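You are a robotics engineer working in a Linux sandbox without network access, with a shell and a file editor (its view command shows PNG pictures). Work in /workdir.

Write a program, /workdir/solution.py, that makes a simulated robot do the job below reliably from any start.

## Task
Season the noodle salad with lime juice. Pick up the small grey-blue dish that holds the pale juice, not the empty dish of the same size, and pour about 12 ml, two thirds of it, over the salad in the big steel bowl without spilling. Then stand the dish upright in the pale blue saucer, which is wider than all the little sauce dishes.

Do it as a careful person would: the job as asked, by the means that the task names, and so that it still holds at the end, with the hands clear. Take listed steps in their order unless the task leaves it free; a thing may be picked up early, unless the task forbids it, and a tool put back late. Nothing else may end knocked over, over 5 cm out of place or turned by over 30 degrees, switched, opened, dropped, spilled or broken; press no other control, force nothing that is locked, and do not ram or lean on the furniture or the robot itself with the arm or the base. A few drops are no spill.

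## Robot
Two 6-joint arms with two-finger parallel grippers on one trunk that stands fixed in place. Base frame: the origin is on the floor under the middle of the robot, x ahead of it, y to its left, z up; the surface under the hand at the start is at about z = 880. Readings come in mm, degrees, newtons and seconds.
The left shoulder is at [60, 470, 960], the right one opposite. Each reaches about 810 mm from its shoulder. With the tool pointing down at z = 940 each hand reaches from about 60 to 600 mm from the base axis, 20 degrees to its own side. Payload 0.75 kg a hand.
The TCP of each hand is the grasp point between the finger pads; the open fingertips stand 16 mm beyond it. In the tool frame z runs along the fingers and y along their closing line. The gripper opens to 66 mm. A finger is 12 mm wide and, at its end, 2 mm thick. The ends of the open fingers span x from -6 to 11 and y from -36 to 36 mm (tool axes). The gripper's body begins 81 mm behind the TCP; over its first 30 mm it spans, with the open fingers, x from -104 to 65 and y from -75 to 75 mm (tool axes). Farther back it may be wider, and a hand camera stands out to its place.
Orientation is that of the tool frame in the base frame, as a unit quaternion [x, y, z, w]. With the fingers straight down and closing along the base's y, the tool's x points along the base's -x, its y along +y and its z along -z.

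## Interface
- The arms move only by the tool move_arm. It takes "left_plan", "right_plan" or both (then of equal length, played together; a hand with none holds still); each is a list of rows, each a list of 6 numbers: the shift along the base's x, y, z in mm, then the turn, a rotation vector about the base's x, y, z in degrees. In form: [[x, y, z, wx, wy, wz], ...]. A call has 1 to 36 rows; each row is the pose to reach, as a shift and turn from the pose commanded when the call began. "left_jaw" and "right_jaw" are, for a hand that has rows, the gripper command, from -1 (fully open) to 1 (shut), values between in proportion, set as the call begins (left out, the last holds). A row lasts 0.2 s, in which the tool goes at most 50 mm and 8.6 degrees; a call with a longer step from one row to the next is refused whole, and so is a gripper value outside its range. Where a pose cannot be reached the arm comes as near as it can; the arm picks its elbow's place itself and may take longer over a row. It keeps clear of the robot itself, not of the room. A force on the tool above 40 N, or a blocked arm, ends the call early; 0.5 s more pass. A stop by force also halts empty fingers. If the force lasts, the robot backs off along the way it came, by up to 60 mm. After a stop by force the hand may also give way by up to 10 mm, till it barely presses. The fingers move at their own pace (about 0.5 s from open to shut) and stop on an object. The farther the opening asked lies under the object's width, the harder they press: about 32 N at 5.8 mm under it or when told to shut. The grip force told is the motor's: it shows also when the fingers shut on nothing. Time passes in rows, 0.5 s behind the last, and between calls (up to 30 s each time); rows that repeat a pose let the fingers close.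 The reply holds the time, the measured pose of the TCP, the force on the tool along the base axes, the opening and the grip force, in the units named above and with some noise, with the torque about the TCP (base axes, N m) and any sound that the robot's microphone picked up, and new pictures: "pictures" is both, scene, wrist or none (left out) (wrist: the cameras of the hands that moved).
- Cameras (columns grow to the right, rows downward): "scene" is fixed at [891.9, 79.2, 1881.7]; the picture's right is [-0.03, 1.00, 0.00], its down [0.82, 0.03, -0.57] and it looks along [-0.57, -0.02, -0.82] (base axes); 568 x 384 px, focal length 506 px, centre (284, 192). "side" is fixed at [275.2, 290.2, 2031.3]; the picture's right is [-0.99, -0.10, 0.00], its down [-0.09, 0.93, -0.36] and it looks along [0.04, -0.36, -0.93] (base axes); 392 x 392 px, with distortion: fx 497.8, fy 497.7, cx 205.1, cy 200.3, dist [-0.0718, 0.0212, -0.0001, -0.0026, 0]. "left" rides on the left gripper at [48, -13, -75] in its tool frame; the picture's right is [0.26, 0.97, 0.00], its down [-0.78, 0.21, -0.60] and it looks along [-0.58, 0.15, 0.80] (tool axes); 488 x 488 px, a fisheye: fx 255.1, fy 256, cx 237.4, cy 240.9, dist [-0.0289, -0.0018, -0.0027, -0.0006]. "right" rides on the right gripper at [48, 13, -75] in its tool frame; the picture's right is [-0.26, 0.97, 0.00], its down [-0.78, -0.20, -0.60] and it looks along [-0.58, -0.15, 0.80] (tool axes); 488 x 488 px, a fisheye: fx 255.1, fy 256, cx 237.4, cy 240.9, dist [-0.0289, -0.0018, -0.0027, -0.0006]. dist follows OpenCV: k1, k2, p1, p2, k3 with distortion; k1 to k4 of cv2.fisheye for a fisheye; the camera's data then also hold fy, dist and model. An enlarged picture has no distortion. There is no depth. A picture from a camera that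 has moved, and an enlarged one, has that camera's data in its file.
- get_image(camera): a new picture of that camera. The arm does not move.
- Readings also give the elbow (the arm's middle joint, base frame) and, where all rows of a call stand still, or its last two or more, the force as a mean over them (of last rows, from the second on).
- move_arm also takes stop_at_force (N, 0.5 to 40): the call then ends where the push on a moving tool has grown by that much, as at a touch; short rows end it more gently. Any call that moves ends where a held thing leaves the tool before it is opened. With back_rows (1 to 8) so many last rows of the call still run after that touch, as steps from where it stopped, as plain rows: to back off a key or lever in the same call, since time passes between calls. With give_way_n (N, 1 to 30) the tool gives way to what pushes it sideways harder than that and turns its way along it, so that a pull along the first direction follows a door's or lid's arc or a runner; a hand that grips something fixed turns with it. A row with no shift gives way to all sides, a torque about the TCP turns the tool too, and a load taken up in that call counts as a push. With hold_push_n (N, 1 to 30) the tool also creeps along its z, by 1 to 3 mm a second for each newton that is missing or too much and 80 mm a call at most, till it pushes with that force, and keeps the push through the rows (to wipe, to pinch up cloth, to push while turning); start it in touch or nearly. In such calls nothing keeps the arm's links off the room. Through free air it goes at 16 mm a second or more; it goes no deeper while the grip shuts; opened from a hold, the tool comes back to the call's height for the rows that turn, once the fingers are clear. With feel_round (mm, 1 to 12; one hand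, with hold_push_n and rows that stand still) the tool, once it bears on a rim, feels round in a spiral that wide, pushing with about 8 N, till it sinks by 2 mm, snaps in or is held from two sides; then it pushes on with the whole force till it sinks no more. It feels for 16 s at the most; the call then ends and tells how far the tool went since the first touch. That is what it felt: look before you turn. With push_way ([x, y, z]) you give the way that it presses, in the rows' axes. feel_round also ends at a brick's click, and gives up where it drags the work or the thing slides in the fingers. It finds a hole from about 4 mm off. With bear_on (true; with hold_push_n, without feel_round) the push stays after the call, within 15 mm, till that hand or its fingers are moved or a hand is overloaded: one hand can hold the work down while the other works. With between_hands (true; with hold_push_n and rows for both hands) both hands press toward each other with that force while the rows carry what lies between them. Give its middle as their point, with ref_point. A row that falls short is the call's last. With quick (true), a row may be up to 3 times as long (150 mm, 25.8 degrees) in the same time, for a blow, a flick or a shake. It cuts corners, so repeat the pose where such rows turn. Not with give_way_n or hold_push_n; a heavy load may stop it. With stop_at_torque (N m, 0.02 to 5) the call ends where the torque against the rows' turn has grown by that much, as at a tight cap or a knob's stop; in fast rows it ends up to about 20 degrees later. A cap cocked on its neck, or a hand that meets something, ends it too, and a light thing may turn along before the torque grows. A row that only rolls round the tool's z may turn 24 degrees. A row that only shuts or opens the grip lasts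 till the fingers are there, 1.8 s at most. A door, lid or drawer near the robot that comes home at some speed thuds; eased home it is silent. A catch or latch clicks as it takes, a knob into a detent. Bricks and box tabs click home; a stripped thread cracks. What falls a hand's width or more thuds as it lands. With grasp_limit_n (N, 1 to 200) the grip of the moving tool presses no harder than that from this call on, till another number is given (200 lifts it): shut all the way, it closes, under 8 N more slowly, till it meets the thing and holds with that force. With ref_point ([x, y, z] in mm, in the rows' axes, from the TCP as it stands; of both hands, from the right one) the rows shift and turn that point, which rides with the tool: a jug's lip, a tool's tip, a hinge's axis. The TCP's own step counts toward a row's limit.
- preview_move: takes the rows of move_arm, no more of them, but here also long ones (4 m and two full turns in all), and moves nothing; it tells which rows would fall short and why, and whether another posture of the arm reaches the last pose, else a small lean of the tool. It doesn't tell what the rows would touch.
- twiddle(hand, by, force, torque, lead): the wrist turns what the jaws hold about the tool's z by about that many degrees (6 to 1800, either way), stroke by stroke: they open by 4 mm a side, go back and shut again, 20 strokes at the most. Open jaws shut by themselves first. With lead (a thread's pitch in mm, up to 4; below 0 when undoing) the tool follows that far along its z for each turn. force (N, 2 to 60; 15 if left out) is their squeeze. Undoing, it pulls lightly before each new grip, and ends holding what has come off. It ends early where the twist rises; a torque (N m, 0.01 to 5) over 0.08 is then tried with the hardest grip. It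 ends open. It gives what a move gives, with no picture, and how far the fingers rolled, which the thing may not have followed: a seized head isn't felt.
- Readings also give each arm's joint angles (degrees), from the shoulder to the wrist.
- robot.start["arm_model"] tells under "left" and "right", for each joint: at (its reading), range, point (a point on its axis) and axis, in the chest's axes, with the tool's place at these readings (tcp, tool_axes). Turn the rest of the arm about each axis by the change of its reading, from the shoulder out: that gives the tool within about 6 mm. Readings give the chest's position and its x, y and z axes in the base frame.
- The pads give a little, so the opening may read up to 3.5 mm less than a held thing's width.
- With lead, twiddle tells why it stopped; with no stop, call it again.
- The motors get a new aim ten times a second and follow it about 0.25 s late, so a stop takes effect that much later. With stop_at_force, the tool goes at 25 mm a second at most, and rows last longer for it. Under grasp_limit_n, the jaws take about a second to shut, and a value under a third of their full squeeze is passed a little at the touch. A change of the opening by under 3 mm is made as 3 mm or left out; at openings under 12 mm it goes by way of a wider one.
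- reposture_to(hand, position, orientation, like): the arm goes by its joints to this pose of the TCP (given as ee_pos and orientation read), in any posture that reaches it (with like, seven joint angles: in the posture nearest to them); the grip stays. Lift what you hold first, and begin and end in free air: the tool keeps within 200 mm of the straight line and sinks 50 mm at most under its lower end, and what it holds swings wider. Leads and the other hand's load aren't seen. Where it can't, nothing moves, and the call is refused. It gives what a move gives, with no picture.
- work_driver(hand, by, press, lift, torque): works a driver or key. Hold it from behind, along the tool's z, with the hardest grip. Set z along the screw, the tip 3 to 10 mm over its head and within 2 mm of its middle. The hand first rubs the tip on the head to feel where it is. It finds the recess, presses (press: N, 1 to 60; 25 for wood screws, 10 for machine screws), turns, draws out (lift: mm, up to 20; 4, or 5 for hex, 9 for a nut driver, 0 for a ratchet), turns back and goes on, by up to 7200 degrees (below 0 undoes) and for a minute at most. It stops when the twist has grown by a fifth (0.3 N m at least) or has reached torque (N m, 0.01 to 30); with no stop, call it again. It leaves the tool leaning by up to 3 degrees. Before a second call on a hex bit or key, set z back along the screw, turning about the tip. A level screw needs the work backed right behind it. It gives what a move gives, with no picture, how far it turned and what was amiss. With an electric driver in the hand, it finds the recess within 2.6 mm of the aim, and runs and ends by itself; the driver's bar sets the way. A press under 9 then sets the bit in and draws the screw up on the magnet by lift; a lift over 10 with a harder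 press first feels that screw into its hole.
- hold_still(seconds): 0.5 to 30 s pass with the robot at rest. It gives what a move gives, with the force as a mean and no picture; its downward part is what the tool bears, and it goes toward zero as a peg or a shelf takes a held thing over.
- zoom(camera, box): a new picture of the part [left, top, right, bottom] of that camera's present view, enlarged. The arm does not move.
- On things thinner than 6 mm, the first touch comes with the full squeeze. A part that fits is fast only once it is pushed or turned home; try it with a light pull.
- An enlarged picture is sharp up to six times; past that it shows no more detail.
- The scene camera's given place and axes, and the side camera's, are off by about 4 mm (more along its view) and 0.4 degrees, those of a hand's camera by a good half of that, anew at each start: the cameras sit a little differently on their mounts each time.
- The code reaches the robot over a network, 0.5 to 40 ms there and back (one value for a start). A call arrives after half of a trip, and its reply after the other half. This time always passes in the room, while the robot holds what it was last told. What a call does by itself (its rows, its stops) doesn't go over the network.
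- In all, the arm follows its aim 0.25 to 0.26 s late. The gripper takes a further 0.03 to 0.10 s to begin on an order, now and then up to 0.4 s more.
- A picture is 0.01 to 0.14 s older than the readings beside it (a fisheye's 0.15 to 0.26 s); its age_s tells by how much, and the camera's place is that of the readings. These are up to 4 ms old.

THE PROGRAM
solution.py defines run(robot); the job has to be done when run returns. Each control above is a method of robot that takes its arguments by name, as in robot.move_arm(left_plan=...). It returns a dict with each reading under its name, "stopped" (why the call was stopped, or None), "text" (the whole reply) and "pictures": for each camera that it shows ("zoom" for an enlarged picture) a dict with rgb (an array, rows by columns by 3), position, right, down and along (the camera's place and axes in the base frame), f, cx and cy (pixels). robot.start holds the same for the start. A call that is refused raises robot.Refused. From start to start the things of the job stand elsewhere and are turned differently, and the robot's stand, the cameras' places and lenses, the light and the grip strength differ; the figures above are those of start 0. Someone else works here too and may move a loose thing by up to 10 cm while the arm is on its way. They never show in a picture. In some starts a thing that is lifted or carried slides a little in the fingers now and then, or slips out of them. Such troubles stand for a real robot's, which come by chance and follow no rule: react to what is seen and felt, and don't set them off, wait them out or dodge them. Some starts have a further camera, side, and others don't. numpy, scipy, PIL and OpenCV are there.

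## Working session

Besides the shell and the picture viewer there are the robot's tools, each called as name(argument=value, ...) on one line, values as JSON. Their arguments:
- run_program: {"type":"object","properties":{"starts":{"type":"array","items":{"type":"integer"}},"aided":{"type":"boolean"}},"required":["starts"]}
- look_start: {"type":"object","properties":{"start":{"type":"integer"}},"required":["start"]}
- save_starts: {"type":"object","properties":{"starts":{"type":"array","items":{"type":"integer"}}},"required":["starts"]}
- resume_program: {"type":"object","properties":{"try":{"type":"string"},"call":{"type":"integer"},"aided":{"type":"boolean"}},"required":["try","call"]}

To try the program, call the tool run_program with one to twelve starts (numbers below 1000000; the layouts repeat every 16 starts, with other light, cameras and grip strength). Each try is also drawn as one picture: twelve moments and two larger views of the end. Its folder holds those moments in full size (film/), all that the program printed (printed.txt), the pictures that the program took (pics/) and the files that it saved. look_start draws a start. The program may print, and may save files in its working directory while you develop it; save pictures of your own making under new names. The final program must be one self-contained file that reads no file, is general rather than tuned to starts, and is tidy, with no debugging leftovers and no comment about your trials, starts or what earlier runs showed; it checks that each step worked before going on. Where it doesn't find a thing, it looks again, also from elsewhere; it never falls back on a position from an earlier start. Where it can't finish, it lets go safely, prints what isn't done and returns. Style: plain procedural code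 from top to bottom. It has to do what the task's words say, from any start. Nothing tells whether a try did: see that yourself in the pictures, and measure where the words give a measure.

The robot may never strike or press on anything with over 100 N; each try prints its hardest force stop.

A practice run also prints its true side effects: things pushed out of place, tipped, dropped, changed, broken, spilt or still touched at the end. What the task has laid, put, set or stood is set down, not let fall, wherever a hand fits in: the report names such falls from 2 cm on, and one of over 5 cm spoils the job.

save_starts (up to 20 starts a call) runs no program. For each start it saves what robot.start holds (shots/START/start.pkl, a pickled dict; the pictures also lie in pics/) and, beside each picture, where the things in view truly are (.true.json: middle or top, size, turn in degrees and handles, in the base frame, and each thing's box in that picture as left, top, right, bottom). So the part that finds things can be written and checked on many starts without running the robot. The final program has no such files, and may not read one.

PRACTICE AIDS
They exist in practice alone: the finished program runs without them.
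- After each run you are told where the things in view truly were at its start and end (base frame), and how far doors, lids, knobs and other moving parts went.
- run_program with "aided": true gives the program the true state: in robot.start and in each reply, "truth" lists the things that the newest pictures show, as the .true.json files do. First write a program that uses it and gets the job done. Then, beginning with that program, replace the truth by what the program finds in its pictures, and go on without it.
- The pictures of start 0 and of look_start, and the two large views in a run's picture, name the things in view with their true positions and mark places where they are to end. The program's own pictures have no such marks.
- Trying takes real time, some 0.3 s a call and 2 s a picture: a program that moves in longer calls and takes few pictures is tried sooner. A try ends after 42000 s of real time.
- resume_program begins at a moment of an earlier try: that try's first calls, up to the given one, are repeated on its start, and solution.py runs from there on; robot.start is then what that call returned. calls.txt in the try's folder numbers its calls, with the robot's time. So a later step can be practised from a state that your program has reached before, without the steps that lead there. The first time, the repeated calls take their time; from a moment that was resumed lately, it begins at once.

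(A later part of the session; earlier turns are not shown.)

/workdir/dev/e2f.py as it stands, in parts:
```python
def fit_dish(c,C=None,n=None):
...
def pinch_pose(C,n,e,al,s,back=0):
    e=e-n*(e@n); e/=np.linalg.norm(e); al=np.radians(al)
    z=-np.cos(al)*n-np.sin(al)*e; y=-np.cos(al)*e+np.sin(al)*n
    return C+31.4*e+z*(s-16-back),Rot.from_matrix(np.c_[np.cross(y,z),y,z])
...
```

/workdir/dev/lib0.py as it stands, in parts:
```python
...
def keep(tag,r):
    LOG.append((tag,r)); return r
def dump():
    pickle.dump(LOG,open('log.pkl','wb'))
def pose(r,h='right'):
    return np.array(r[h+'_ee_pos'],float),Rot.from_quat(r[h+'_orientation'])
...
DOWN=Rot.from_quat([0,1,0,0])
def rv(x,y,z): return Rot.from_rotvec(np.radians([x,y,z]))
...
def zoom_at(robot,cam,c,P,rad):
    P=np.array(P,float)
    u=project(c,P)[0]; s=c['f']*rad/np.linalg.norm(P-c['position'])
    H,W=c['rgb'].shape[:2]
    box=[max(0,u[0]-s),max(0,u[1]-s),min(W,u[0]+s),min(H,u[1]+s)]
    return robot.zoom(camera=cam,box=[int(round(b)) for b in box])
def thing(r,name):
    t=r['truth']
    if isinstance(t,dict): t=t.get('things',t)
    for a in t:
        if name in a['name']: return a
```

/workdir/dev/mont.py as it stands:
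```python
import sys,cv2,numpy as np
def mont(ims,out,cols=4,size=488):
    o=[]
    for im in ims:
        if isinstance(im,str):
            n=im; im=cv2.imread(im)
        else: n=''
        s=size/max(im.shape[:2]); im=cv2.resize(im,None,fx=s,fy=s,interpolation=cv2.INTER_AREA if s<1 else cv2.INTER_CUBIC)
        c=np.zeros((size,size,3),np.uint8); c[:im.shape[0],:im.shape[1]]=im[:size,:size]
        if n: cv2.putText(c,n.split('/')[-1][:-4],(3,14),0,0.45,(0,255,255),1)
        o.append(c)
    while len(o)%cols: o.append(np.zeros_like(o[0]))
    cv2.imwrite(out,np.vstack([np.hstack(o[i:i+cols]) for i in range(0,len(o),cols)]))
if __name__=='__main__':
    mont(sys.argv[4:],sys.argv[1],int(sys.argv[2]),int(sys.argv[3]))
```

resume_program(try="004_start0", call=39, aided=true)

```text
start 0: the program ran to its end; ended at 138 s after 46 calls; force stops 0; side effects: spilled 5 ml or g; lime dish is still touched; something was spilt; picture: runs/005_start0/film.png
truly, at the start (base frame, mm): grey-blue dish of lime juice middle [340.0, -212.0, 893.0], turned 140.0 degrees; big steel salad bowl middle [360.0, 20.0, 929.0], turned -90.0 degrees; saucer top [555.0, -269.0, 884.0], turned -90.0 degrees; slice of tomato middle [307.0, -58.0, 926.0], turned -90.0 degrees; crumb of minced pork middle [372.0, -62.0, 914.0], turned -87.0 degrees; crumb of minced pork middle [361.0, -57.0, 911.0], turned -86.0 degrees; strip of chilli middle [369.0, -59.0, 909.0], turned -73.0 degrees; crumb of minced pork middle [352.0, -54.0, 910.0], turned -90.0 degrees; slice of tomato middle [313.0, -32.0, 914.0], turned -92.0 degrees; strip of chilli middle [285.0, -26.0, 918.0], turned -78.0 degrees; pinch of chopped herbs middle [328.0, -43.0, 903.0], turned -90.0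 degrees; pinch of chopped herbs middle [366.0, -46.0, 903.0], turned -90.0 degrees; crumb of minced pork middle [382.0, -43.0, 911.0], turned -90.0 degrees; slice of tomato middle [335.0, -21.0, 917.0], turned -91.0 degrees; pinch of chopped herbs middle [304.0, -24.0, 903.0], turned -90.0 degrees; pinch of chopped herbs middle [345.0, -20.0, 903.0], turned -91.0 degrees
truly, at the end (base frame, mm): grey-blue dish of lime juice middle [366.0, -26.0, 975.0], turned 120.0 degrees; big steel salad bowl middle [360.0, 20.0, 929.0], turned -90.0 degrees; saucer top [555.0, -269.0, 884.0], turned -90.0 degrees; slice of tomato middle [310.0, -56.0, 922.0], turned -83.0 degrees; crumb of minced pork middle [337.0, -52.0, 910.0], turned -17.0 degrees; pinch of chopped herbs middle [367.0, -41.0, 909.0], turned -94.0 degrees; strip of chilli middle [363.0, -57.0, 909.0], turned 82.0 degrees; slice of tomato middle [336.0, -18.0, 917.0], turned -103.0 degrees; crumb of minced pork middle [359.0, -57.0, 902.0], turned 137.0 degrees; crumb of minced pork middle [368.0, -57.0, 903.0], turned 117.0 degrees; crumb of minced pork middle [376.0, -53.0, 904.0], turned 9.0 degrees; slice of tomato middle [315.0, -30.0, 912.0], turned -96.0 degrees; pinch of chopped herbs middle [327.0, -43.0, 903.0], turned -91.0 degrees; strip of chilli middle [374.0, -14.0, 909.0], turned -83.0 degrees; pinch of chopped herbs middle [347.0, -19.0, 903.0], turned -99.0 degrees; pinch of chopped herbs middle [384.0, -16.0, 903.0], turned -87.0 degrees
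-2.5] [-0.2  0.   0.3] F [2.6, 2.5, -1.1] w 3.1 None t 56.9
   truth {'centre': [369.0, -28.0, 993.0], 'tilt': 16, 'yaw': 122.0, 'foot_top_z': [969.0, 1017.0]} 3.1 31.5
goto [ 356.   -53.2 1004.4] err [-1.4 -0.5 -1.5] [-0.7  0.1 -0.5] F [-4.2, -5.9, -6.6] w 2.9 None t 62.7
   truth {'centre': [366.0, -26.0, 989.0], 'tilt': 6, 'yaw': 120.0, 'foot_top_z': [971.0, 1006.0]} 2.9 32.1
goto [ 352.5  -50.5 1018.2] err [2.3 0.7 1.3] [ 0.6 -0.   0.6] F [4.9, 9.2, 2.8] w 2.9 None t 69.3
   truth {'centre': [371.0, -28.0, 998.0], 'tilt': 19, 'yaw': 121.0, 'foot_top_z': [972.0, 1024.0]} 2.9 32.3
goto [ 356.   -53.2 1004.4] err [-1.5 -1.4 -2. ] [-0.7  0.  -0.2] F [1.4, 3.6, -0.3] w 2.9 None t 76.0
   truth {'centre': [366.0, -27.0, 988.0], 'tilt': 5, 'yaw': 120.0, 'foot_top_z': [970.0, 1006.0]} 2.9 32.0
goto [ 350.9  -49.4 1021.3] err [0.2 0.7 8.8] [ 1.1 -0.3  0.7] F [1.7, 2.7, 2.6] w 2.6 None t 83.6
   truth {'centre': [368.0, -28.0, 1007.0], 'tilt': 24, 'yaw': 120.0, 'foot_top_z': [977.0, 1037.0]} 2.6 32.2
goto [ 356.   -53.2 1004.4] err [-0.7 -1.1 -1.3] [-0.7  0.  -0.1] F [-7.5, -7.3, -2.9] w 2.6 None t 91.2
   truth {'centre': [367.0, -26.0, 989.0], 'tilt': 5, 'yaw': 120.0, 'foot_top_z': [971.0, 1006.0]} 2.6 32.1
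goto [ 349.   -48.2 1024.1] err [1.4 0.9 3.3] [1.  0.2 0.3] F [0.1, -3.7, 2.4] w 2.6 None t 99.0
   truth {'centre': [369.0, -29.0, 1003.0], 'tilt': 30, 'yaw': 118.0, 'foot_top_z': [970.0, 1036.0]} 2.6 32.8
goto [ 356.   -53.2 1004.4] err [ -1.1  -0.2 -12.5] [-1.8  0.2 -0.1] F [0.0, 1.4, -3.0] w 2.6 None t 106.8
   truth {'centre': [366.0, -26.0, 977.0], 'tilt': 6, 'yaw': 120.0, 'foot_top_z': [959.0, 995.0]} 2.6 31.7
goto [ 346.8  -46.8 1026.7] err [ 0.4  0.6 12.5] [ 0.9 -0.1  1.3] F [0.2, -1.4, 2.4] w 2.6 None t 114.6
   truth {'centre': [368.0, -30.0, 1014.0], 'tilt': 36, 'yaw': 118.0, 'foot_top_z': [978.0, 1050.0]} 2.6 31.8
goto [ 356.   -53.2 1004.4] err [ -0.5  -1.4 -13.9] [-1.6  0.8 -0.4] F [4.5, 9.3, -0.3] w 2.6 None t 122.5
   truth {'centre': [367.0, -27.0, 976.0], 'tilt': 6, 'yaw': 120.0, 'foot_top_z': [958.0, 994.0]} 2.6 31.2
goto [ 343.6  -44.7 1029.7] err [ 1.4  1.6 14.2] [ 1.1 -0.1  1.7] F [0.8, -2.1, 2.2] w 2.6 None t 130.3
   truth {'centre': [369.0, -29.0, 1018.0], 'tilt': 44, 'yaw': 115.0, 'foot_top_z': [978.0, 1058.0]} 2.6 31.7
goto [ 356.   -53.2 1004.4] err [ -1.6  -0.8 -14. ] [-1.8  0.6 -0.2] F [2.1, 5.5, -0.7] w 2.6 None t 138.1
   truth {'centre': [366.0, -26.0, 975.0], 'tilt': 6, 'yaw': 120.0, 'foot_top_z': [957.0, 993.0]} 2.6 31.8
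```

```bash
cd /workdir
head -8 runs/005_start0/printed.txt | cut -c1-170; python3 dev/mont.py dev/m.png 7 280 $(ls runs/005_start0/pics/*zoom*.png | tail -28)
```

```text
goto [ 336.1 -242.3 1029.6] err [0.6 1.  1.1] [ 0.1 -0.   0. ] F [0.8, 1.0, -10.1] w 3.1 None t 36.5
goto [ 356.   -53.2 1029.4] err [-1.  -3.2  6.7] [-0.6 -1.9  0.2] F [-9.6, -15.4, -7.2] w 3.1 None t 42.2
goto [ 356.   -53.2 1004.4] err [0.1 2.7 5.4] [ 0.1 -0.4 -0.2] F [-1.3, 1.5, 4.0] w 3.1 None t 44.7
goto [ 356.   -53.2 1004.4] err [ 0.4 -0.  -2.4] [-0.  -0.  -0.3] F [1.1, 2.2, 4.0] w 3.1 None t 48.1
   truth {'centre': [369.0, -26.0, 989.0], 'tilt': 3, 'yaw': 122.0, 'foot_top_z': [973.0, 1004.0]} 3.1 32.1
goto [ 354.9  -52.2 1011.5] err [ 0.4 -0.1 -5.5] [-0.2  0.8  0.3] F [-1.5, -3.0, -1.7] w 3.1 None t 52.9
   truth {'centre': [369.0, -28.0, 988.0], 'tilt': 10, 'yaw': 123.0, 'foot_top_z': [969.0, 1008.0]} 3.1 31.8
goto [ 353.8  -51.5 1014.9] err [ 0.1  0.9 -2.5] [-0.2  0.   0.3] F [2.6, 2.5, -1.1] w 3.1 None t 56.9
```

View /workdir/dev/m.png

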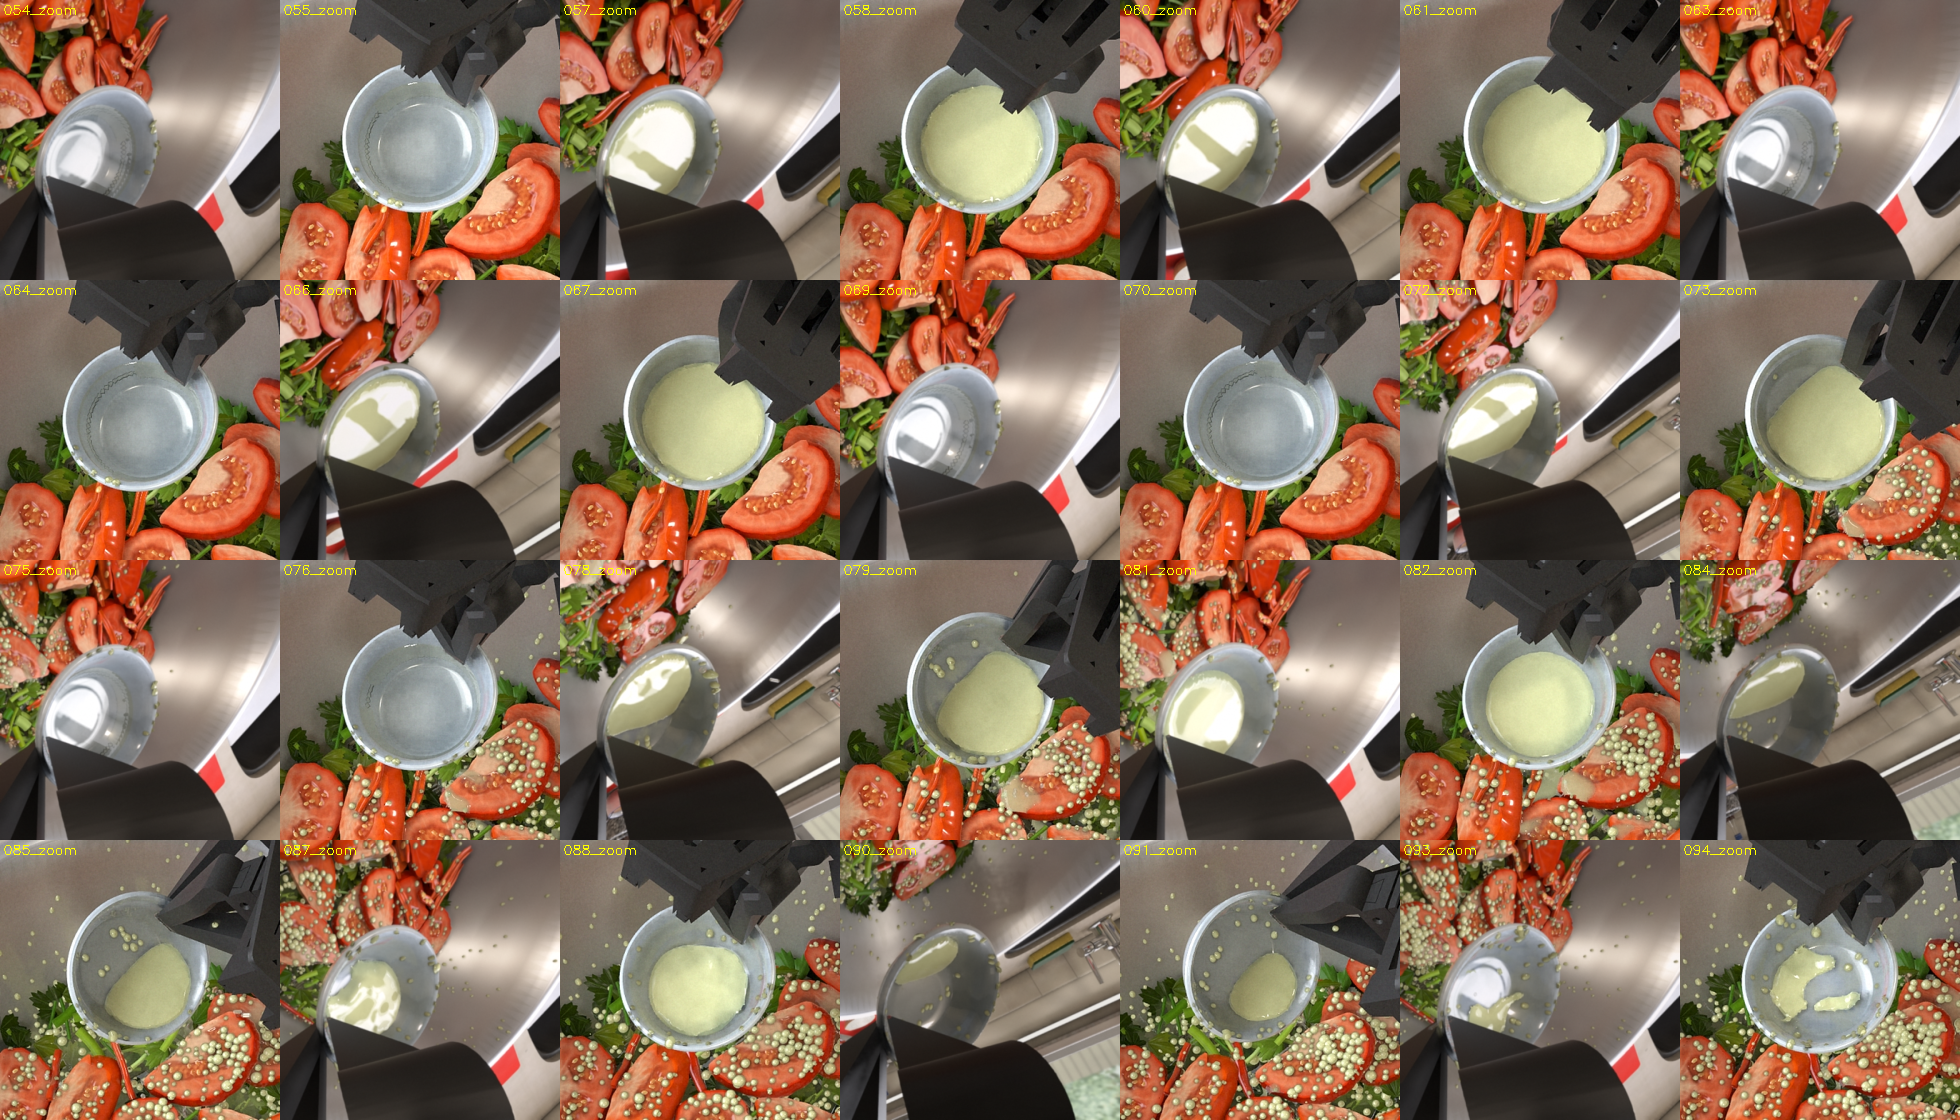

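```bash
cd /workdir; ls runs/005_start0/film; python3 - <<'E'
import cv2
im=cv2.imread('runs/005_start0/film.png'); print(im.shape)
E
ls runs/005_start0/pics | grep -v json | tail -12
```

```text
00_12s.png
01_24s.png
02_35s.png
03_42s.png
04_53s.png
05_63s.png
06_76s.png
07_91s.png
08_107s.png
09_115s.png
10_130s.png
11_138s.png
(1000, 1280, 3)
086_right.png
086_scene.png
087_zoom.png
088_zoom.png
089_right.png
089_scene.png
090_zoom.png
091_zoom.png
092_right.png
092_scene.png
093_zoom.png
094_zoom.png
```

View /workdir/runs/005_start0/film.png

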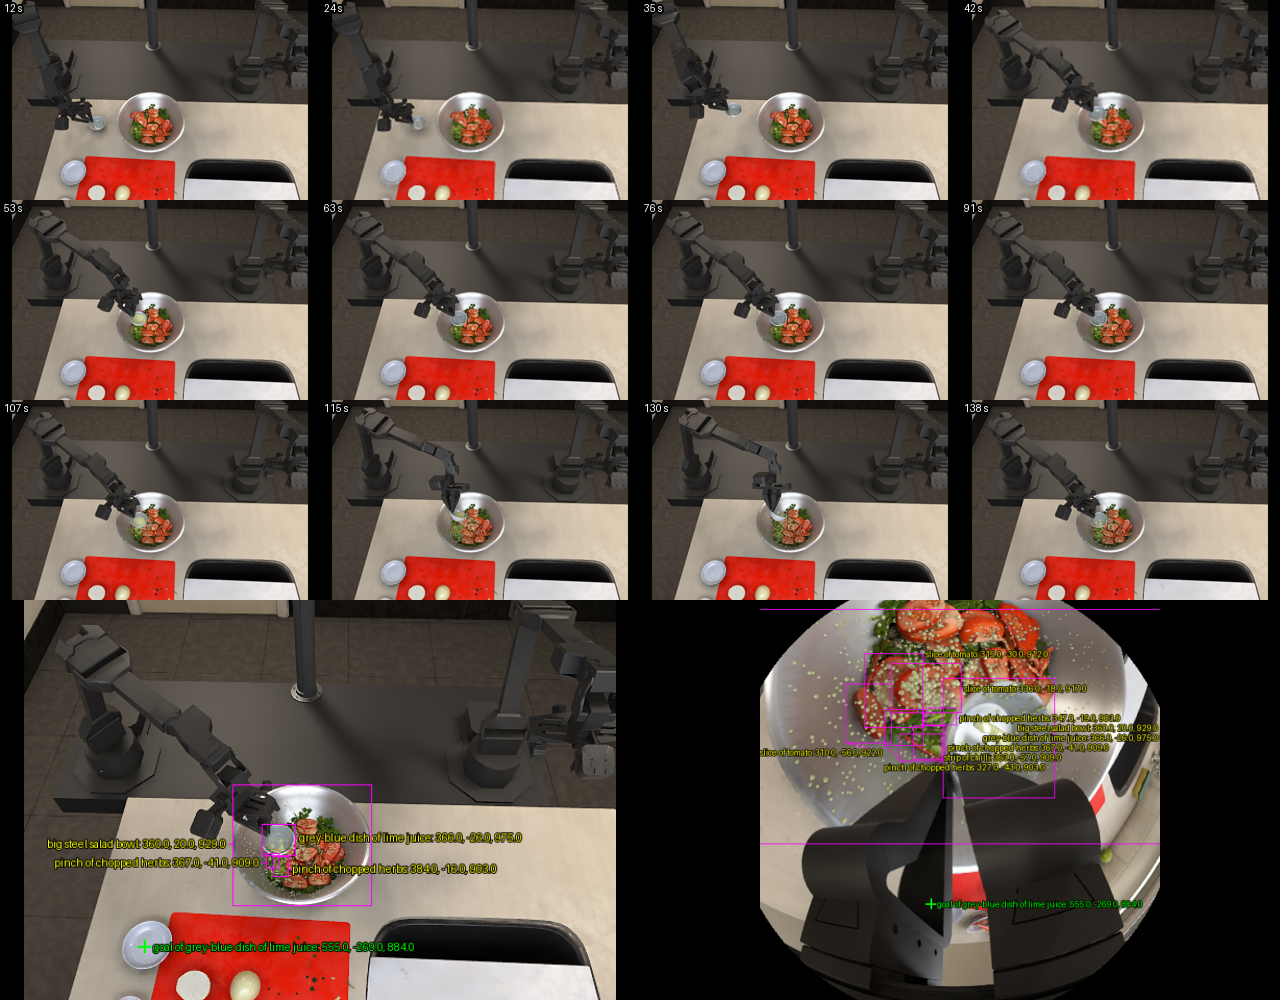

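```bash
cd /workdir; tail -3 runs/005_start0/calls.txt; cat > dev/e5.py <<'E'
def run(robot):
    r=robot.start
    c=robot.get_image(camera='side')['pictures']['side']
    for d in ((-100,-120),(-100,120),(120,-120),(120,120)):
        zoom_at(robot,'side',c,[360+d[0],20+d[1],900],150)
    c=robot.get_image(camera='scene')['pictures']['scene']
    zoom_at(robot,'scene',c,[360,20,900],200)
    zoom_at(robot,'scene',c,[360,-190,900],120)
E
cat dev/lib0.py dev/e5.py > solution.py
```

```text
83 138.1 s move_arm
84 138.1 s zoom
85 138.2 s zoom
```

resume_program(try="005_start0", call=83)

```text
start 0: the program ran to its end; ended at 138 s after 8 calls; force stops 0; side effects: spilled 3 ml or g; lime dish is still touched; something was spilt; picture: runs/006_start0/film.png
truly, at the start (base frame, mm): grey-blue dish of lime juice middle [340.0, -212.0, 893.0], turned 140.0 degrees; big steel salad bowl middle [360.0, 20.0, 929.0], turned -90.0 degrees; saucer top [555.0, -269.0, 884.0], turned -90.0 degrees; slice of tomato middle [307.0, -58.0, 926.0], turned -90.0 degrees; crumb of minced pork middle [372.0, -62.0, 914.0], turned -87.0 degrees; crumb of minced pork middle [361.0, -57.0, 911.0], turned -86.0 degrees; strip of chilli middle [369.0, -59.0, 909.0], turned -73.0 degrees; crumb of minced pork middle [352.0, -54.0, 910.0], turned -90.0 degrees; slice of tomato middle [313.0, -32.0, 914.0], turned -92.0 degrees; strip of chilli middle [285.0, -26.0, 918.0], turned -78.0 degrees; pinch of chopped herbs middle [328.0, -43.0, 903.0], turned -90.0 degrees; pinch of chopped herbs middle [366.0, -46.0, 903.0], turned -90.0 degrees; crumb of minced pork middle [382.0, -43.0, 911.0], turned -90.0 degrees; slice of tomato middle [335.0, -21.0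, 917.0], turned -91.0 degrees; pinch of chopped herbs middle [304.0, -24.0, 903.0], turned -90.0 degrees; pinch of chopped herbs middle [345.0, -20.0, 903.0], turned -91.0 degrees
truly, at the end (base frame, mm): grey-blue dish of lime juice middle [369.0, -24.0, 966.0], turned 115.0 degrees; big steel salad bowl middle [360.0, 20.0, 929.0], turned -90.0 degrees; saucer top [555.0, -269.0, 884.0], turned -90.0 degrees; pinch of chopped herbs middle [358.0, -44.0, 916.0], turned -165.0 degrees; crumb of minced pork middle [373.0, -62.0, 913.0], turned -95.0 degrees; crumb of minced pork middle [354.0, -55.0, 910.0], turned -58.0 degrees; crumb of minced pork middle [365.0, -54.0, 910.0], turned -100.0 degrees; slice of tomato middle [318.0, -54.0, 915.0], turned -82.0 degrees; strip of chilli middle [372.0, -58.0, 909.0], turned -74.0 degrees; pinch of chopped herbs middle [391.0, -38.0, 916.0], turned -33.0 degrees; crumb of minced pork middle [390.0, -52.0, 911.0], turned -60.0 degrees; pinch of chopped herbs middle [369.0, -45.0, 903.0], turned -91.0 degrees; pinch of chopped herbs middle [332.0, -40.0, 902.0], turned -91.0 degrees; slice of tomato middle [319.0, -25.0, 911.0], turned -89.0 degrees; slice of tomato middle [313.0, -6.0, 921.0], turned -74.0 degrees; pinch of chopped herbs middle [405.0, -37.0, 903.0], turned -88.0 degrees
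```

```bash
cd /workdir; python3 dev/mont.py dev/m.png 3 520 $(ls runs/006_start0/pics/*zoom*.png | tail -6)
```

```text
(no output)
```

View /workdir/dev/m.png

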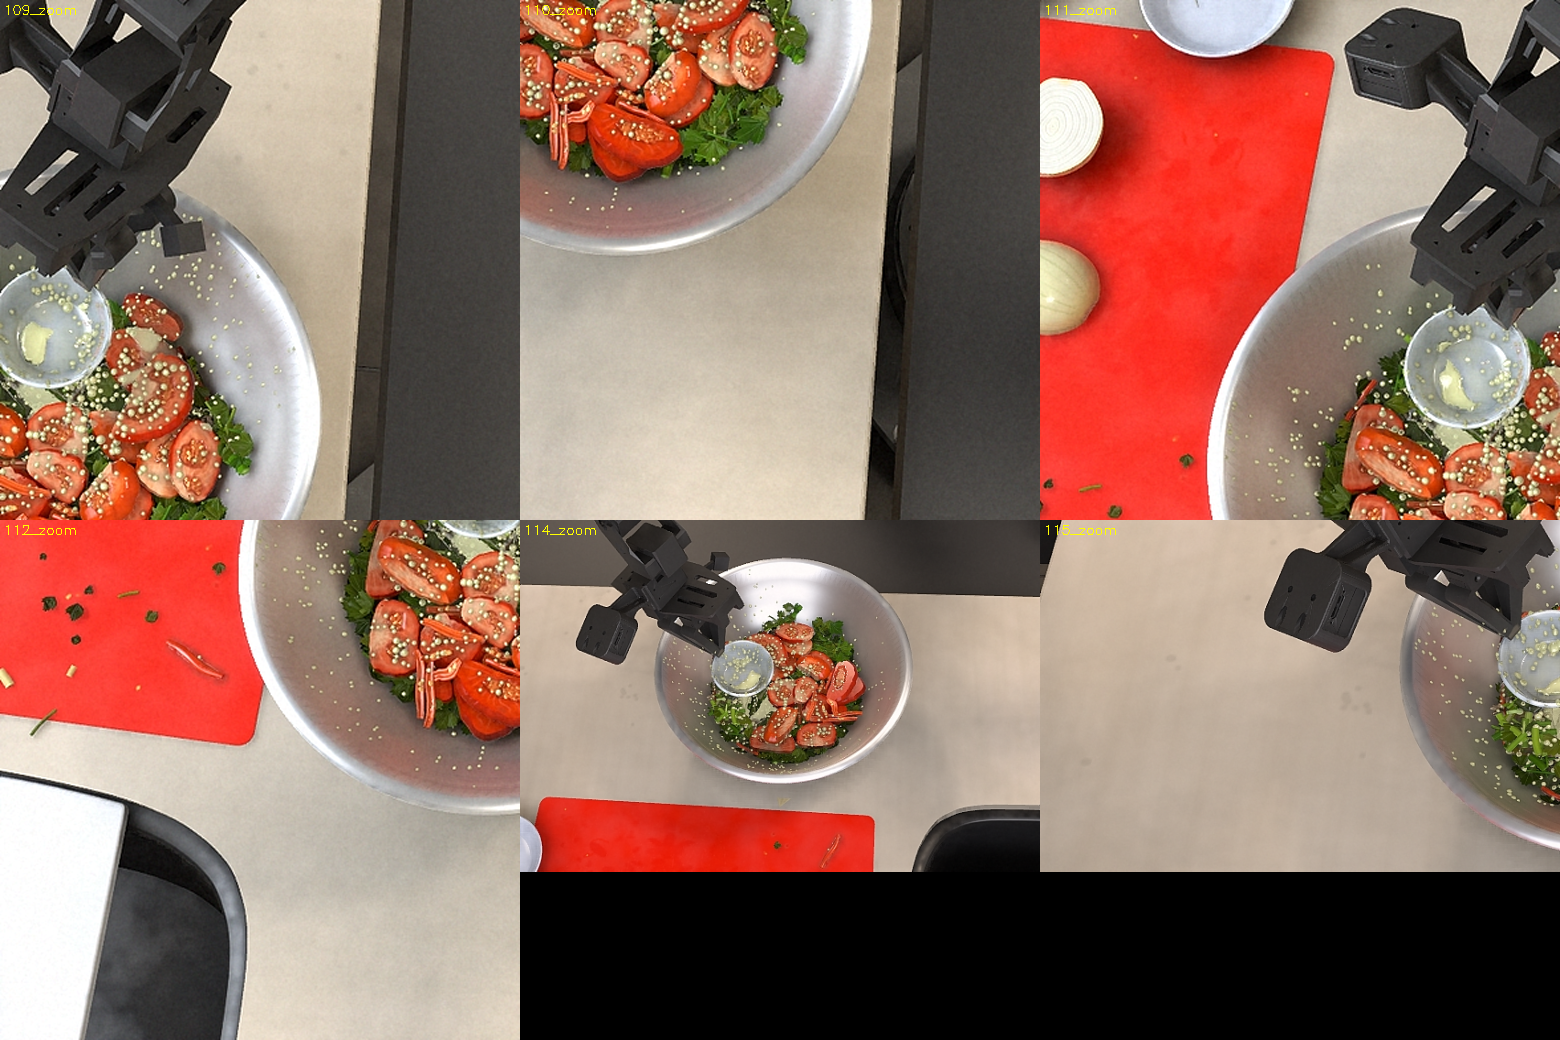

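```bash
cd /workdir
cat > dev/kin.py <<'E'
JOINTS=[0,1,3,4,5,6]
def forward(model,q):
    R,t,J=np.eye(3),np.zeros(3),[]
    for k,j in enumerate(JOINTS):
        a=np.array(model['axis'][j],float); a/=np.linalg.norm(a); o=np.array(model['point'][j],float)
        J.append((R@a,R@o+t))
        T=Rot.from_rotvec(a*np.radians(q[k]-model['at'][j])).as_matrix()
        R,t=R@T,R@(o-T@o)+t
    p=R@model['tcp']+t
    jac=np.array([np.r_[np.cross(a,p-o)*np.pi/180,a] for a,o in J]).T
    return p+[0,0,960],Rot.from_matrix(R@np.array(model['tool_axes']).T),jac
def joints(r): return np.array(r['right_joint angles'])[JOINTS]
E
cat > dev/v4.py <<'E'
from geo import *
exec(open('kin.py').read())
import re
np.set_printoptions(suppress=True,linewidth=200,precision=2)
cmd=None
for run,nmax in (('003',9),('004',99),('005',99)):
    L=pickle.load(open(f'/workdir/runs/{run}_start0/log.pkl','rb'))
    G=[l for l in open(f'/workdir/runs/{run}_start0/printed.txt') if l.startswith('goto')][:nmax]
    M=[r for t,r in L if 'right_ee_pos' in r]
    if cmd is None: model=M[0]['arm_model']['right']; cmd=pose(M[0]); last=M[0]
    for g in G:
        t=float(g.split(' t ')[-1]); r=[m for m in M if abs(m['time_s']-t)<.01][0]
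        prev=[m for m in M if m['time_s']<t-.01]; prev=prev[-1] if prev else last
        b=[np.array(x.split(),float) for x in re.findall(r'\[([^\]]*)\]',g)[:3]]
        p1,R1=pose(r); p0,R0=pose(prev); Rt=rv(*b[2]).inv()*R1
        cmd=(cmd[0]+b[0]-p0,Rt*R0.inv()*cmd[1])
        q=joints(r); pf,Rf,J=forward(model,q)
        d=np.r_[cmd[0]-p1,np.degrees((cmd[1]*R1.inv()).as_rotvec())]
        print(run,'q',q.round(0),'dq',(q-joints(prev)).round(1),'lag',np.linalg.solve(J,d),'fk',(pf-p1).round(1))
        last=r
E
cd dev; python3 v4.py
```

```text
003 q [ 25. -14. 119.  19.  62.  23.] dq [-11.1  -5.1  43.3  19.1 -51.5 -13.5] lag [ 0.28  0.93 -0.26  0.06 -0.12 -0.08] fk [0.1 0.1 0.1]
003 q [ 26. -13. 119.  19.  62.  22.] dq [ 0.2  0.8  0.1  0.  -0.3 -0.2] lag [ 0.43  1.07 -0.64 -0.01  0.06  0.16] fk [ 0.   0.1 -0. ]
003 q [ 26.  -8. 123.  22.  53.  19.] dq [ 0.4  5.2  4.4  2.9 -8.3 -3.6] lag [ 0.09  0.95 -0.29  0.16  0.05 -0.29] fk [0.3 0.  0.1]
003 q [ 26.  -8. 124.  22.  53.  18.] dq [-0.1  0.   0.6  0.2 -0.2 -0.5] lag [-0.13  0.74 -0.4   0.14  0.2  -0.14] fk [-0.  -0.1  0.2]
003 q [ 27.  -6. 125.  23.  50.  18.] dq [ 1.5  2.2  1.1  1.1 -3.7  0. ] lag [ 0.16  1.08 -0.44  0.36 -0.1  -0.07] fk [-0.1 -0.1 -0. ]
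003 q [ 28.  -5. 125.  23.  49.  19.] dq [ 0.4  0.4  0.   0.  -0.4  0.3] lag [ 0.1   1.05 -0.47  0.49 -0.05 -0.18] fk [-0.1 -0.  -0.3]
003 q [ 29.  -3. 125.  24.  46.  18.] dq [ 1.1  2.2  0.2  1.  -2.6 -0.2] lag [ 0.    0.92 -0.07  0.77 -0.34 -0.69] fk [ 0.2 -0.3 -0.1]
003 q [ 29.  -2. 126.  25.  44.  17.] dq [ 0.5  1.   1.3  1.2 -2.6 -1.2] lag [ 0.04  1.29 -0.54  0.6   0.11 -0.51] fk [-0.3  0.  -0.3]
003 q [ 30.  -2. 126.  25.  44.  18.] dq [ 0.2  0.4  0.  -0.1 -0.1  0.2] lag [-0.08  1.16 -0.89  0.36  0.4  -0.39] fk [-0.  -0.2 -0.3]
004 q [ 30.  -1. 126.  25.  43.  18.] dq [ 0.7  0.9 -0.2  0.  -0.4  0.5] lag [-0.01  1.11 -1.48  0.01  0.35 -0.01] fk [0.4 0.2 0.5]
004 q [ 30.  -0. 126.  25.  43.  18.] dq [ 0.2  0.1 -0.6 -0.3  0.   0.3] lag [-0.17  0.97 -1.38  0.14  0.39 -0.14] fk [-0.3  0.1  0.3]
004 q [ 30.  -0. 124.  24.  46.  20.] dq [-0.1  0.  -0.7 -0.7  2.1  0.9] lag [-0.02 -0.59 -1.2  -0.12  0.43  0.36] fk [-0.2 -0.1  0.1]
004 q [ 30.  -1. 123.  23.  48.  21.] dq [ 0.  -1.  -1.1 -0.9  2.1  1.4] lag [-0.04 -0.88 -1.23 -0.06  0.38  0.07] fk [ 0.2 -0.   0.2]
004 q [ 30.  -4. 120.  21.  53.  24.] dq [ 0.  -2.8 -3.2 -1.8  5.6  2.9] lag [-0.05 -0.79 -1.35 -0.03  0.42  0.05] fk [0.  0.  0.3]
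004 q [ 30.  -7. 112.  19.  64.  29.] dq [ 0.  -3.2 -8.5 -2.6 11.1  4.8] lag [-0.03 -1.09 -0.99  0.13  0.35 -0.11] fk [-0.  -0.  -0.4]
005 q [ 30.  -8. 107.  18.  69.  30.] dq [ 0.  -0.8 -4.2 -0.6  4.7  1.7] lag [-0.08 -1.05 -0.83  0.07  0.21 -0.2 ] fk [ 0.2 -0.1 -0.4]
005 q [55. 14. 80. -2. 63. 86.] dq [ 25.   21.8 -27.6 -20.1  -6.1  55.4] lag [-0.21  0.51 -1.48  0.67  0.43 -0.23] fk [-0.4  0.3  0. ]
005 q [55. 15. 82. -1. 59. 86.] dq [-0.3  1.7  2.6  1.5 -4.2  0.1] lag [-0.54  0.32 -0.27  1.22 -0.29 -0.9 ] fk [ 0.1  0.2 -0.3]
005 q [55. 15. 84. -0. 58. 86.] dq [-0.4  0.   1.2  0.4 -0.8 -0.4] lag [-0.56  0.21 -0.56  1.37  0.13 -1.29] fk [ 0.4 -0.3  0.7]
005 q [ 59.  16.  84. -14.  59.  92.] dq [  4.8   0.1   0.  -13.9   0.8   6.3] lag [-0.22 -0.33 -0.72  0.47  0.18 -0.55] fk [ 0.1 -0.2 -0.1]
005 q [ 62.  16.  84. -22.  60.  96.] dq [ 3.   0.   0.  -8.3  0.9  4.2] lag [-0.26 -0.63 -0.77  0.5   0.34 -0.47] fk [-0.2  0.4  0.1]
005 q [55. 15. 83. -1. 59. 86.] dq [-7.4 -0.1 -0.2 21.6 -0.9 -9.9] lag [-0.58 -0.75 -0.67  1.1  -0.05 -0.99] fk [-0.2 -0.2  0.1]
005 q [ 64.  15.  84. -29.  60.  99.] dq [  9.4   0.    0.5 -28.3   1.5  12.7] lag [-0.18 -0.73 -0.7   0.57  0.36 -0.73] fk [ 0.1 -0.1 -0. ]
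005 q [55. 15. 84. -1. 58. 86.] dq [ -9.5  -0.1  -0.2  28.5  -1.8 -13. ] lag [-0.44 -0.68 -0.95  1.05  0.29 -0.69] fk [-0.1  0.3 -0.1]
005 q [ 67.  15.  84. -36.  62. 102.] dq [ 12.2   0.    0.1 -35.6   3.9  16.2] lag [-0.32  0.09 -0.82  0.67  0.25 -0.75] fk [0.5 0.1 0.6]
005 q [55. 15. 84. -0. 59. 86.] dq [-12.3   0.   -0.3  35.7  -3.8 -16.4] lag [-0.48  0.09 -0.8   1.11  0.08 -0.77] fk [-0.1  0.   0.4]
005 q [ 69.  17.  84. -43.  64. 105.] dq [ 14.4   1.3   0.9 -42.2   5.4  19.7] lag [-0.15  0.25 -0.67  0.39  0.27 -0.76] fk [ 0.3 -0.4 -0.2]
005 q [55. 16. 84. -1. 58. 86.] dq [-14.1  -0.1  -0.7  41.7  -5.6 -19.4] lag [-0.61 -0.89 -0.94  1.46  0.36 -1.34] fk [-0.3  0.3 -0.1]
005 q [ 72.  17.  85. -49.  66. 106.] dq [ 16.4   0.1   0.9 -48.    7.8  20.6] lag [-0.34  0.08 -0.51  0.61 -0.13 -0.54] fk [ 0.  -0.2 -0.1]
005 q [55. 16. 84. -0. 58. 86.] dq [-16.8  -0.1  -0.7  48.6  -7.9 -20.8] lag [-0.48 -0.99 -1.    1.18  0.21 -1.11] fk [0.2 0.  0.1]
005 q [ 74.  18.  85. -57.  69. 109.] dq [ 19.3   1.6   1.2 -56.9  10.6  23.4] lag [-0.14  0.13 -0.45  0.34  0.12 -0.42] fk [ 0.5 -0.2 -0. ]
005 q [55. 16. 84. -1. 58. 86.] dq [-19.   -1.6  -1.2  56.5 -10.5 -23.2] lag [-0.52 -1.03 -0.92  1.11  0.27 -1.02] fk [-0.1  0.   0.1]
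```

```bash
cd /workdir
python3 - <<'E'
import json,glob
S={}
for f in glob.glob('/workdir/shots/*/pics/*.true.json'):
    T=json.load(open(f))['things']; b=[t for t in T if 'steel' in t['name']]
    if not b: continue
    b=b[0]['centre']
    for t in T:
        if any(k in t['name'] for k in('tomato','pork','chilli','herbs')): S[(t['name'][:9],round(t['centre'][0]-b[0]),round(t['centre'][1]-b[1]))]=t['foot_top_z'][1]
print(len(S)); print(sorted(S.items(),key=lambda a:-a[1])[:25])
print({t['name'] for f in glob.glob('/workdir/shots/*/pics/*.true.json') for t in json.load(open(f))['things']})
E
cat > dev/motion.py <<'E'
JOINTS = [0, 1, 3, 4, 5, 6]
FRICTION = np.array([0.2, 0.95, 0.45, 0.3, 0.25, 0.3])


def joints(reading):
    return np.array(reading["right_joint angles"], float)[JOINTS]


def forward(model, q):
    """Tool position, orientation and Jacobian (per degree) at joint angles q."""
    turn, shift, axes = np.eye(3), np.zeros(3), []
    for angle, j in zip(q, JOINTS):
        axis, point = unit(model["axis"][j]), np.array(model["point"][j], float)
        axes.append((turn @ axis, turn @ point + shift))
        step = cv2.Rodrigues(axis * np.radians(angle - model["at"][j]))[0]
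        turn, shift = turn @ step, turn @ (point - step @ point) + shift
    tcp = turn @ model["tcp"] + shift
    a, o = np.array(axes).transpose(1, 0, 2)
    jacobian = np.hstack([np.radians(np.cross(a, tcp - o)), a]).T
    return tcp + model["chest"], Rot.from_matrix(turn @ np.array(model["tool_axes"]).T), jacobian


def pose_gap(p, R, p0, R0):
    return np.r_[p - p0, np.degrees((R * R0.inv()).as_rotvec())]


def inverse(model, p, R, q):
    """Joint angles near q for a tool pose, and whether they reach it."""
    for _ in range(40):
        p0, R0, jacobian = forward(model, q)
        gap = pose_gap(p, R, p0, R0)
        if np.abs(gap).max() < 0.01:
            break
        step = np.linalg.solve(jacobian.T @ jacobian + 0.003 * np.eye(6), jacobian.T @ gap)
        q = q + step / max(1, np.abs(step).max() / 15)
    low, high = np.array(model["range"])[JOINTS].T
    return q, np.abs(gap).max() < 0.5 and bool(np.all((q > low) & (q < high)))


def unit(v):
    v = np.asarray(v, float)
    return v / np.linalg.norm(v, axis=-1, keepdims=True)


def new_arm(robot):
    start = robot.start
    model = dict(start["arm_model"]["right"], chest=np.array(start["chest position"], float))
    return {"robot": robot, "model": model, "now": start, "aim": pose(start),
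            "lag": np.array([-FRICTION, FRICTION])}


def follow(arm, path, hold=2, **options):
    """Run through tool poses, one a row, leading each joint by its friction."""
    model, q = arm["model"], joints(arm["now"])
    q = inverse(model, *pose(arm["now"]), q)[0]
    first = q
    lead = inverse(model, *arm["aim"], q)[0] - q
    rows, way, mark = [], np.zeros(6), q
    for p, R in path:
        q, reached = inverse(model, p, R, q)
        if not reached:
            raise RuntimeError("a pose is out of reach")
        moved = np.abs(q - mark) > 0.06
        way, mark = np.where(moved, np.sign(q - mark), way), np.where(moved, q, mark)
        wanted = np.where(way > 0, arm["lag"][1], np.where(way < 0, arm["lag"][0], lead))
        lead = lead + np.clip(wanted - lead, -0.6 * FRICTION, 0.6 * FRICTION)
        rows.append(pose_gap(*forward(model, q + lead)[:2], *arm["aim"]))
    for _ in range(hold):
        lead = lead + np.clip(wanted - lead, -0.6 * FRICTION, 0.6 * FRICTION)
        rows.append(pose_gap(*forward(model, q + lead)[:2], *arm["aim"]))
    reply = arm["robot"].move_arm(right_plan=np.array(rows).tolist(), **options)
    arm["now"] = reply
    if reply["stopped"]:
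        arm["aim"] = pose(reply)
        return reply
    arm["aim"] = forward(model, q + lead)[:2]
    real = inverse(model, *pose(reply), q)[0]
    lag = q + lead - real
    TRACE.append((q, real - first, way, lag, real - q))
    for j in np.flatnonzero(way * (real - first) > 0.5):
        side = int(way[j] > 0)
        arm["lag"][side, j] += 0.6 * (np.clip(lag[j], -2 * FRICTION[j], 2 * FRICTION[j]) - arm["lag"][side, j])
    return reply


TRACE = []


def move(arm, p, R, speed=150, spin=30, point=np.zeros(3), hold=2, **options):
    """Move smoothly to a pose; the given tool point goes straight. Peak speeds in mm/s and deg/s."""
    p0, R0 = pose(arm["now"])
    turn = (R * R0.inv()).as_rotvec()
    begin, end = p0 + R0.apply(point), p + R.apply(point)
    seconds = 1.6 * max(np.linalg.norm(end - begin) / speed, np.degrees(np.linalg.norm(turn)) / spin)
    rows = max(3, int(np.ceil(seconds / 0.2)))
    parts = int(np.ceil(rows / (36 - hold)))
    rows = int(np.ceil(rows / parts))
    ease = 0.5 - 0.5 * np.cos(np.pi * np.arange(1, rows + 1) / rows)
    for part in range(parts):
        path = []
        for s in (part + ease) / parts:
            Rs = Rot.from_rotvec(turn * s) * R0
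            path.append((begin + s * (end - begin) - Rs.apply(point), Rs))
        reply = follow(arm, path, hold, **options)
        if reply["stopped"]:
            break
    p1, R1 = pose(reply)
    NOTE.append(f"move {np.round(p, 1)} err {np.round(pose_gap(p1, R1, p, R), 1)} F {reply['right_ft_force']} w {reply['right_grip_width']} t {reply['time_s']} {reply['stopped'] or ''}")
    return reply


NOTE = []
E
cat > dev/e6.py <<'E'
def shot(arm,tag,cam='right'):
    r=arm['robot'].get_image(camera=cam); r['state']=arm['now']; keep(tag,r); return r['pictures'][cam]
def zshot(arm,tag,c,P,rad,cam='right'):
    r=zoom_at(arm['robot'],cam,c,P,rad); r['state']=arm['now']; keep(tag,r); return r['pictures']['zoom']
def run(robot):
    import io,contextlib
    r=keep('start',robot.start); arm=new_arm(robot)
    D=np.array(thing(r,'lime juice')['centre']); B=np.array(thing(r,'steel')['centre']); S=B+[195,-289,-27]
    sc=r['pictures']['scene']
    try:
      with contextlib.redirect_stdout(io.StringIO()):
        zshot(arm,'sc_dish',sc,D,65,'scene'); zshot(arm,'sc_saucer',sc,S,80,'scene')
        zshot(arm,'sd_dish',r['pictures']['side'],D,65,'side')
        move(arm,np.array([B[0]+20,B[1]-235,1070]),DOWN)
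        c=shot(arm,'cal'); p,R=pose(arm['now'])
        for y in (-33,33): zshot(arm,'tip%d'%y,c,p+R.apply([3,y,12]),16)
        zshot(arm,'cal_saucer',c,S,100)
        e=unit(np.r_[(D-B)[:2],0]); C=D+[0,0,13]; n=np.array([0,0,1.])
        p,R=pinch_pose(C,n,e,25,9,100); move(arm,p+R.apply([-25,0,0]),R,right_jaw=0.35)
        c=shot(arm,'far'); z=zshot(arm,'far_z',c,C,70); C,n=fit_dish(z)
        if abs(n[:2]).max()>.14: n=np.array([0,0,1.])
        for back in (55,30):
            p,R=pinch_pose(C,n,e,25,9,back); move(arm,p,R,speed=60)
            c=shot(arm,'near%d'%back); z=zshot(arm,'near_z%d'%back,c,C,42)
        p,R=pose(arm['now']); move(arm,p+[0,0,90],R)
        e=unit(np.r_[np.array([60,-470])-B[:2],0]); n=np.array([0,0,1.])
        p,R=pinch_pose(np.r_[B[:2],1020]+70*e,n,e,25,12); move(arm,p,R,right_jaw=0.9); shot(arm,'bowl')
        e=unit(np.r_[np.array([60,-470])-S[:2],0])
        p,R=pinch_pose(np.r_[S[:2],1020]+40*e,n,e,25,12); move(arm,p+R.apply([-60,0,0]),R); c=shot(arm,'saucer'); zshot(arm,'saucer_z',c,S,90)
    except Exception as x: print('EXC',repr(x))
    keep('trace',TRACE); keep('note',NOTE); dump()
E
cat dev/lib0.py dev/geo_body.py dev/e2f.py dev/motion.py dev/e6.py > solution.py
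```

```text
36
[(('slice of ', -53, -78), 938.0), (('pinch of ', -77, -10), 938.0), (('strip of ', -75, -46), 933.0), (('slice of ', -25, -41), 927.0), (('slice of ', -10, 64), 927.0), (('strip of ', 31, -26), 925.0), (('slice of ', -3, 72), 924.0), (('strip of ', -13, 49), 924.0), (('strip of ', 21, 54), 924.0), (('slice of ', -75, 4), 924.0), (('slice of ', -47, -52), 923.0), (('pinch of ', -46, 57), 922.0), (('strip of ', 31, 68), 921.0), (('strip of ', 29, 45), 920.0), (('slice of ', -66, 5), 920.0), (('crumb of ', 12, -82), 919.0), (('strip of ', 37, 63), 919.0), (('strip of ', 10, -34), 918.0), (('crumb of ', 1, -77), 918.0), (('crumb of ', 1, -78), 918.0), (('crumb of ', 22, -63), 915.0), (('strip of ', -4, 38), 915.0), (('crumb of ', -71, -23), 915.0), (('crumb of ', -8, -74), 914.0), (('slice of ', 28, 58), 914.0)]
{'slice of tomato', 'strip of chilli', 'big steel salad bowl', 'pinch of chopped herbs', 'grey-blue dish of lime juice', 'forkful of glass noodles with pork', 'pale blue saucer', 'saucer', 'crumb of minced pork'}
```

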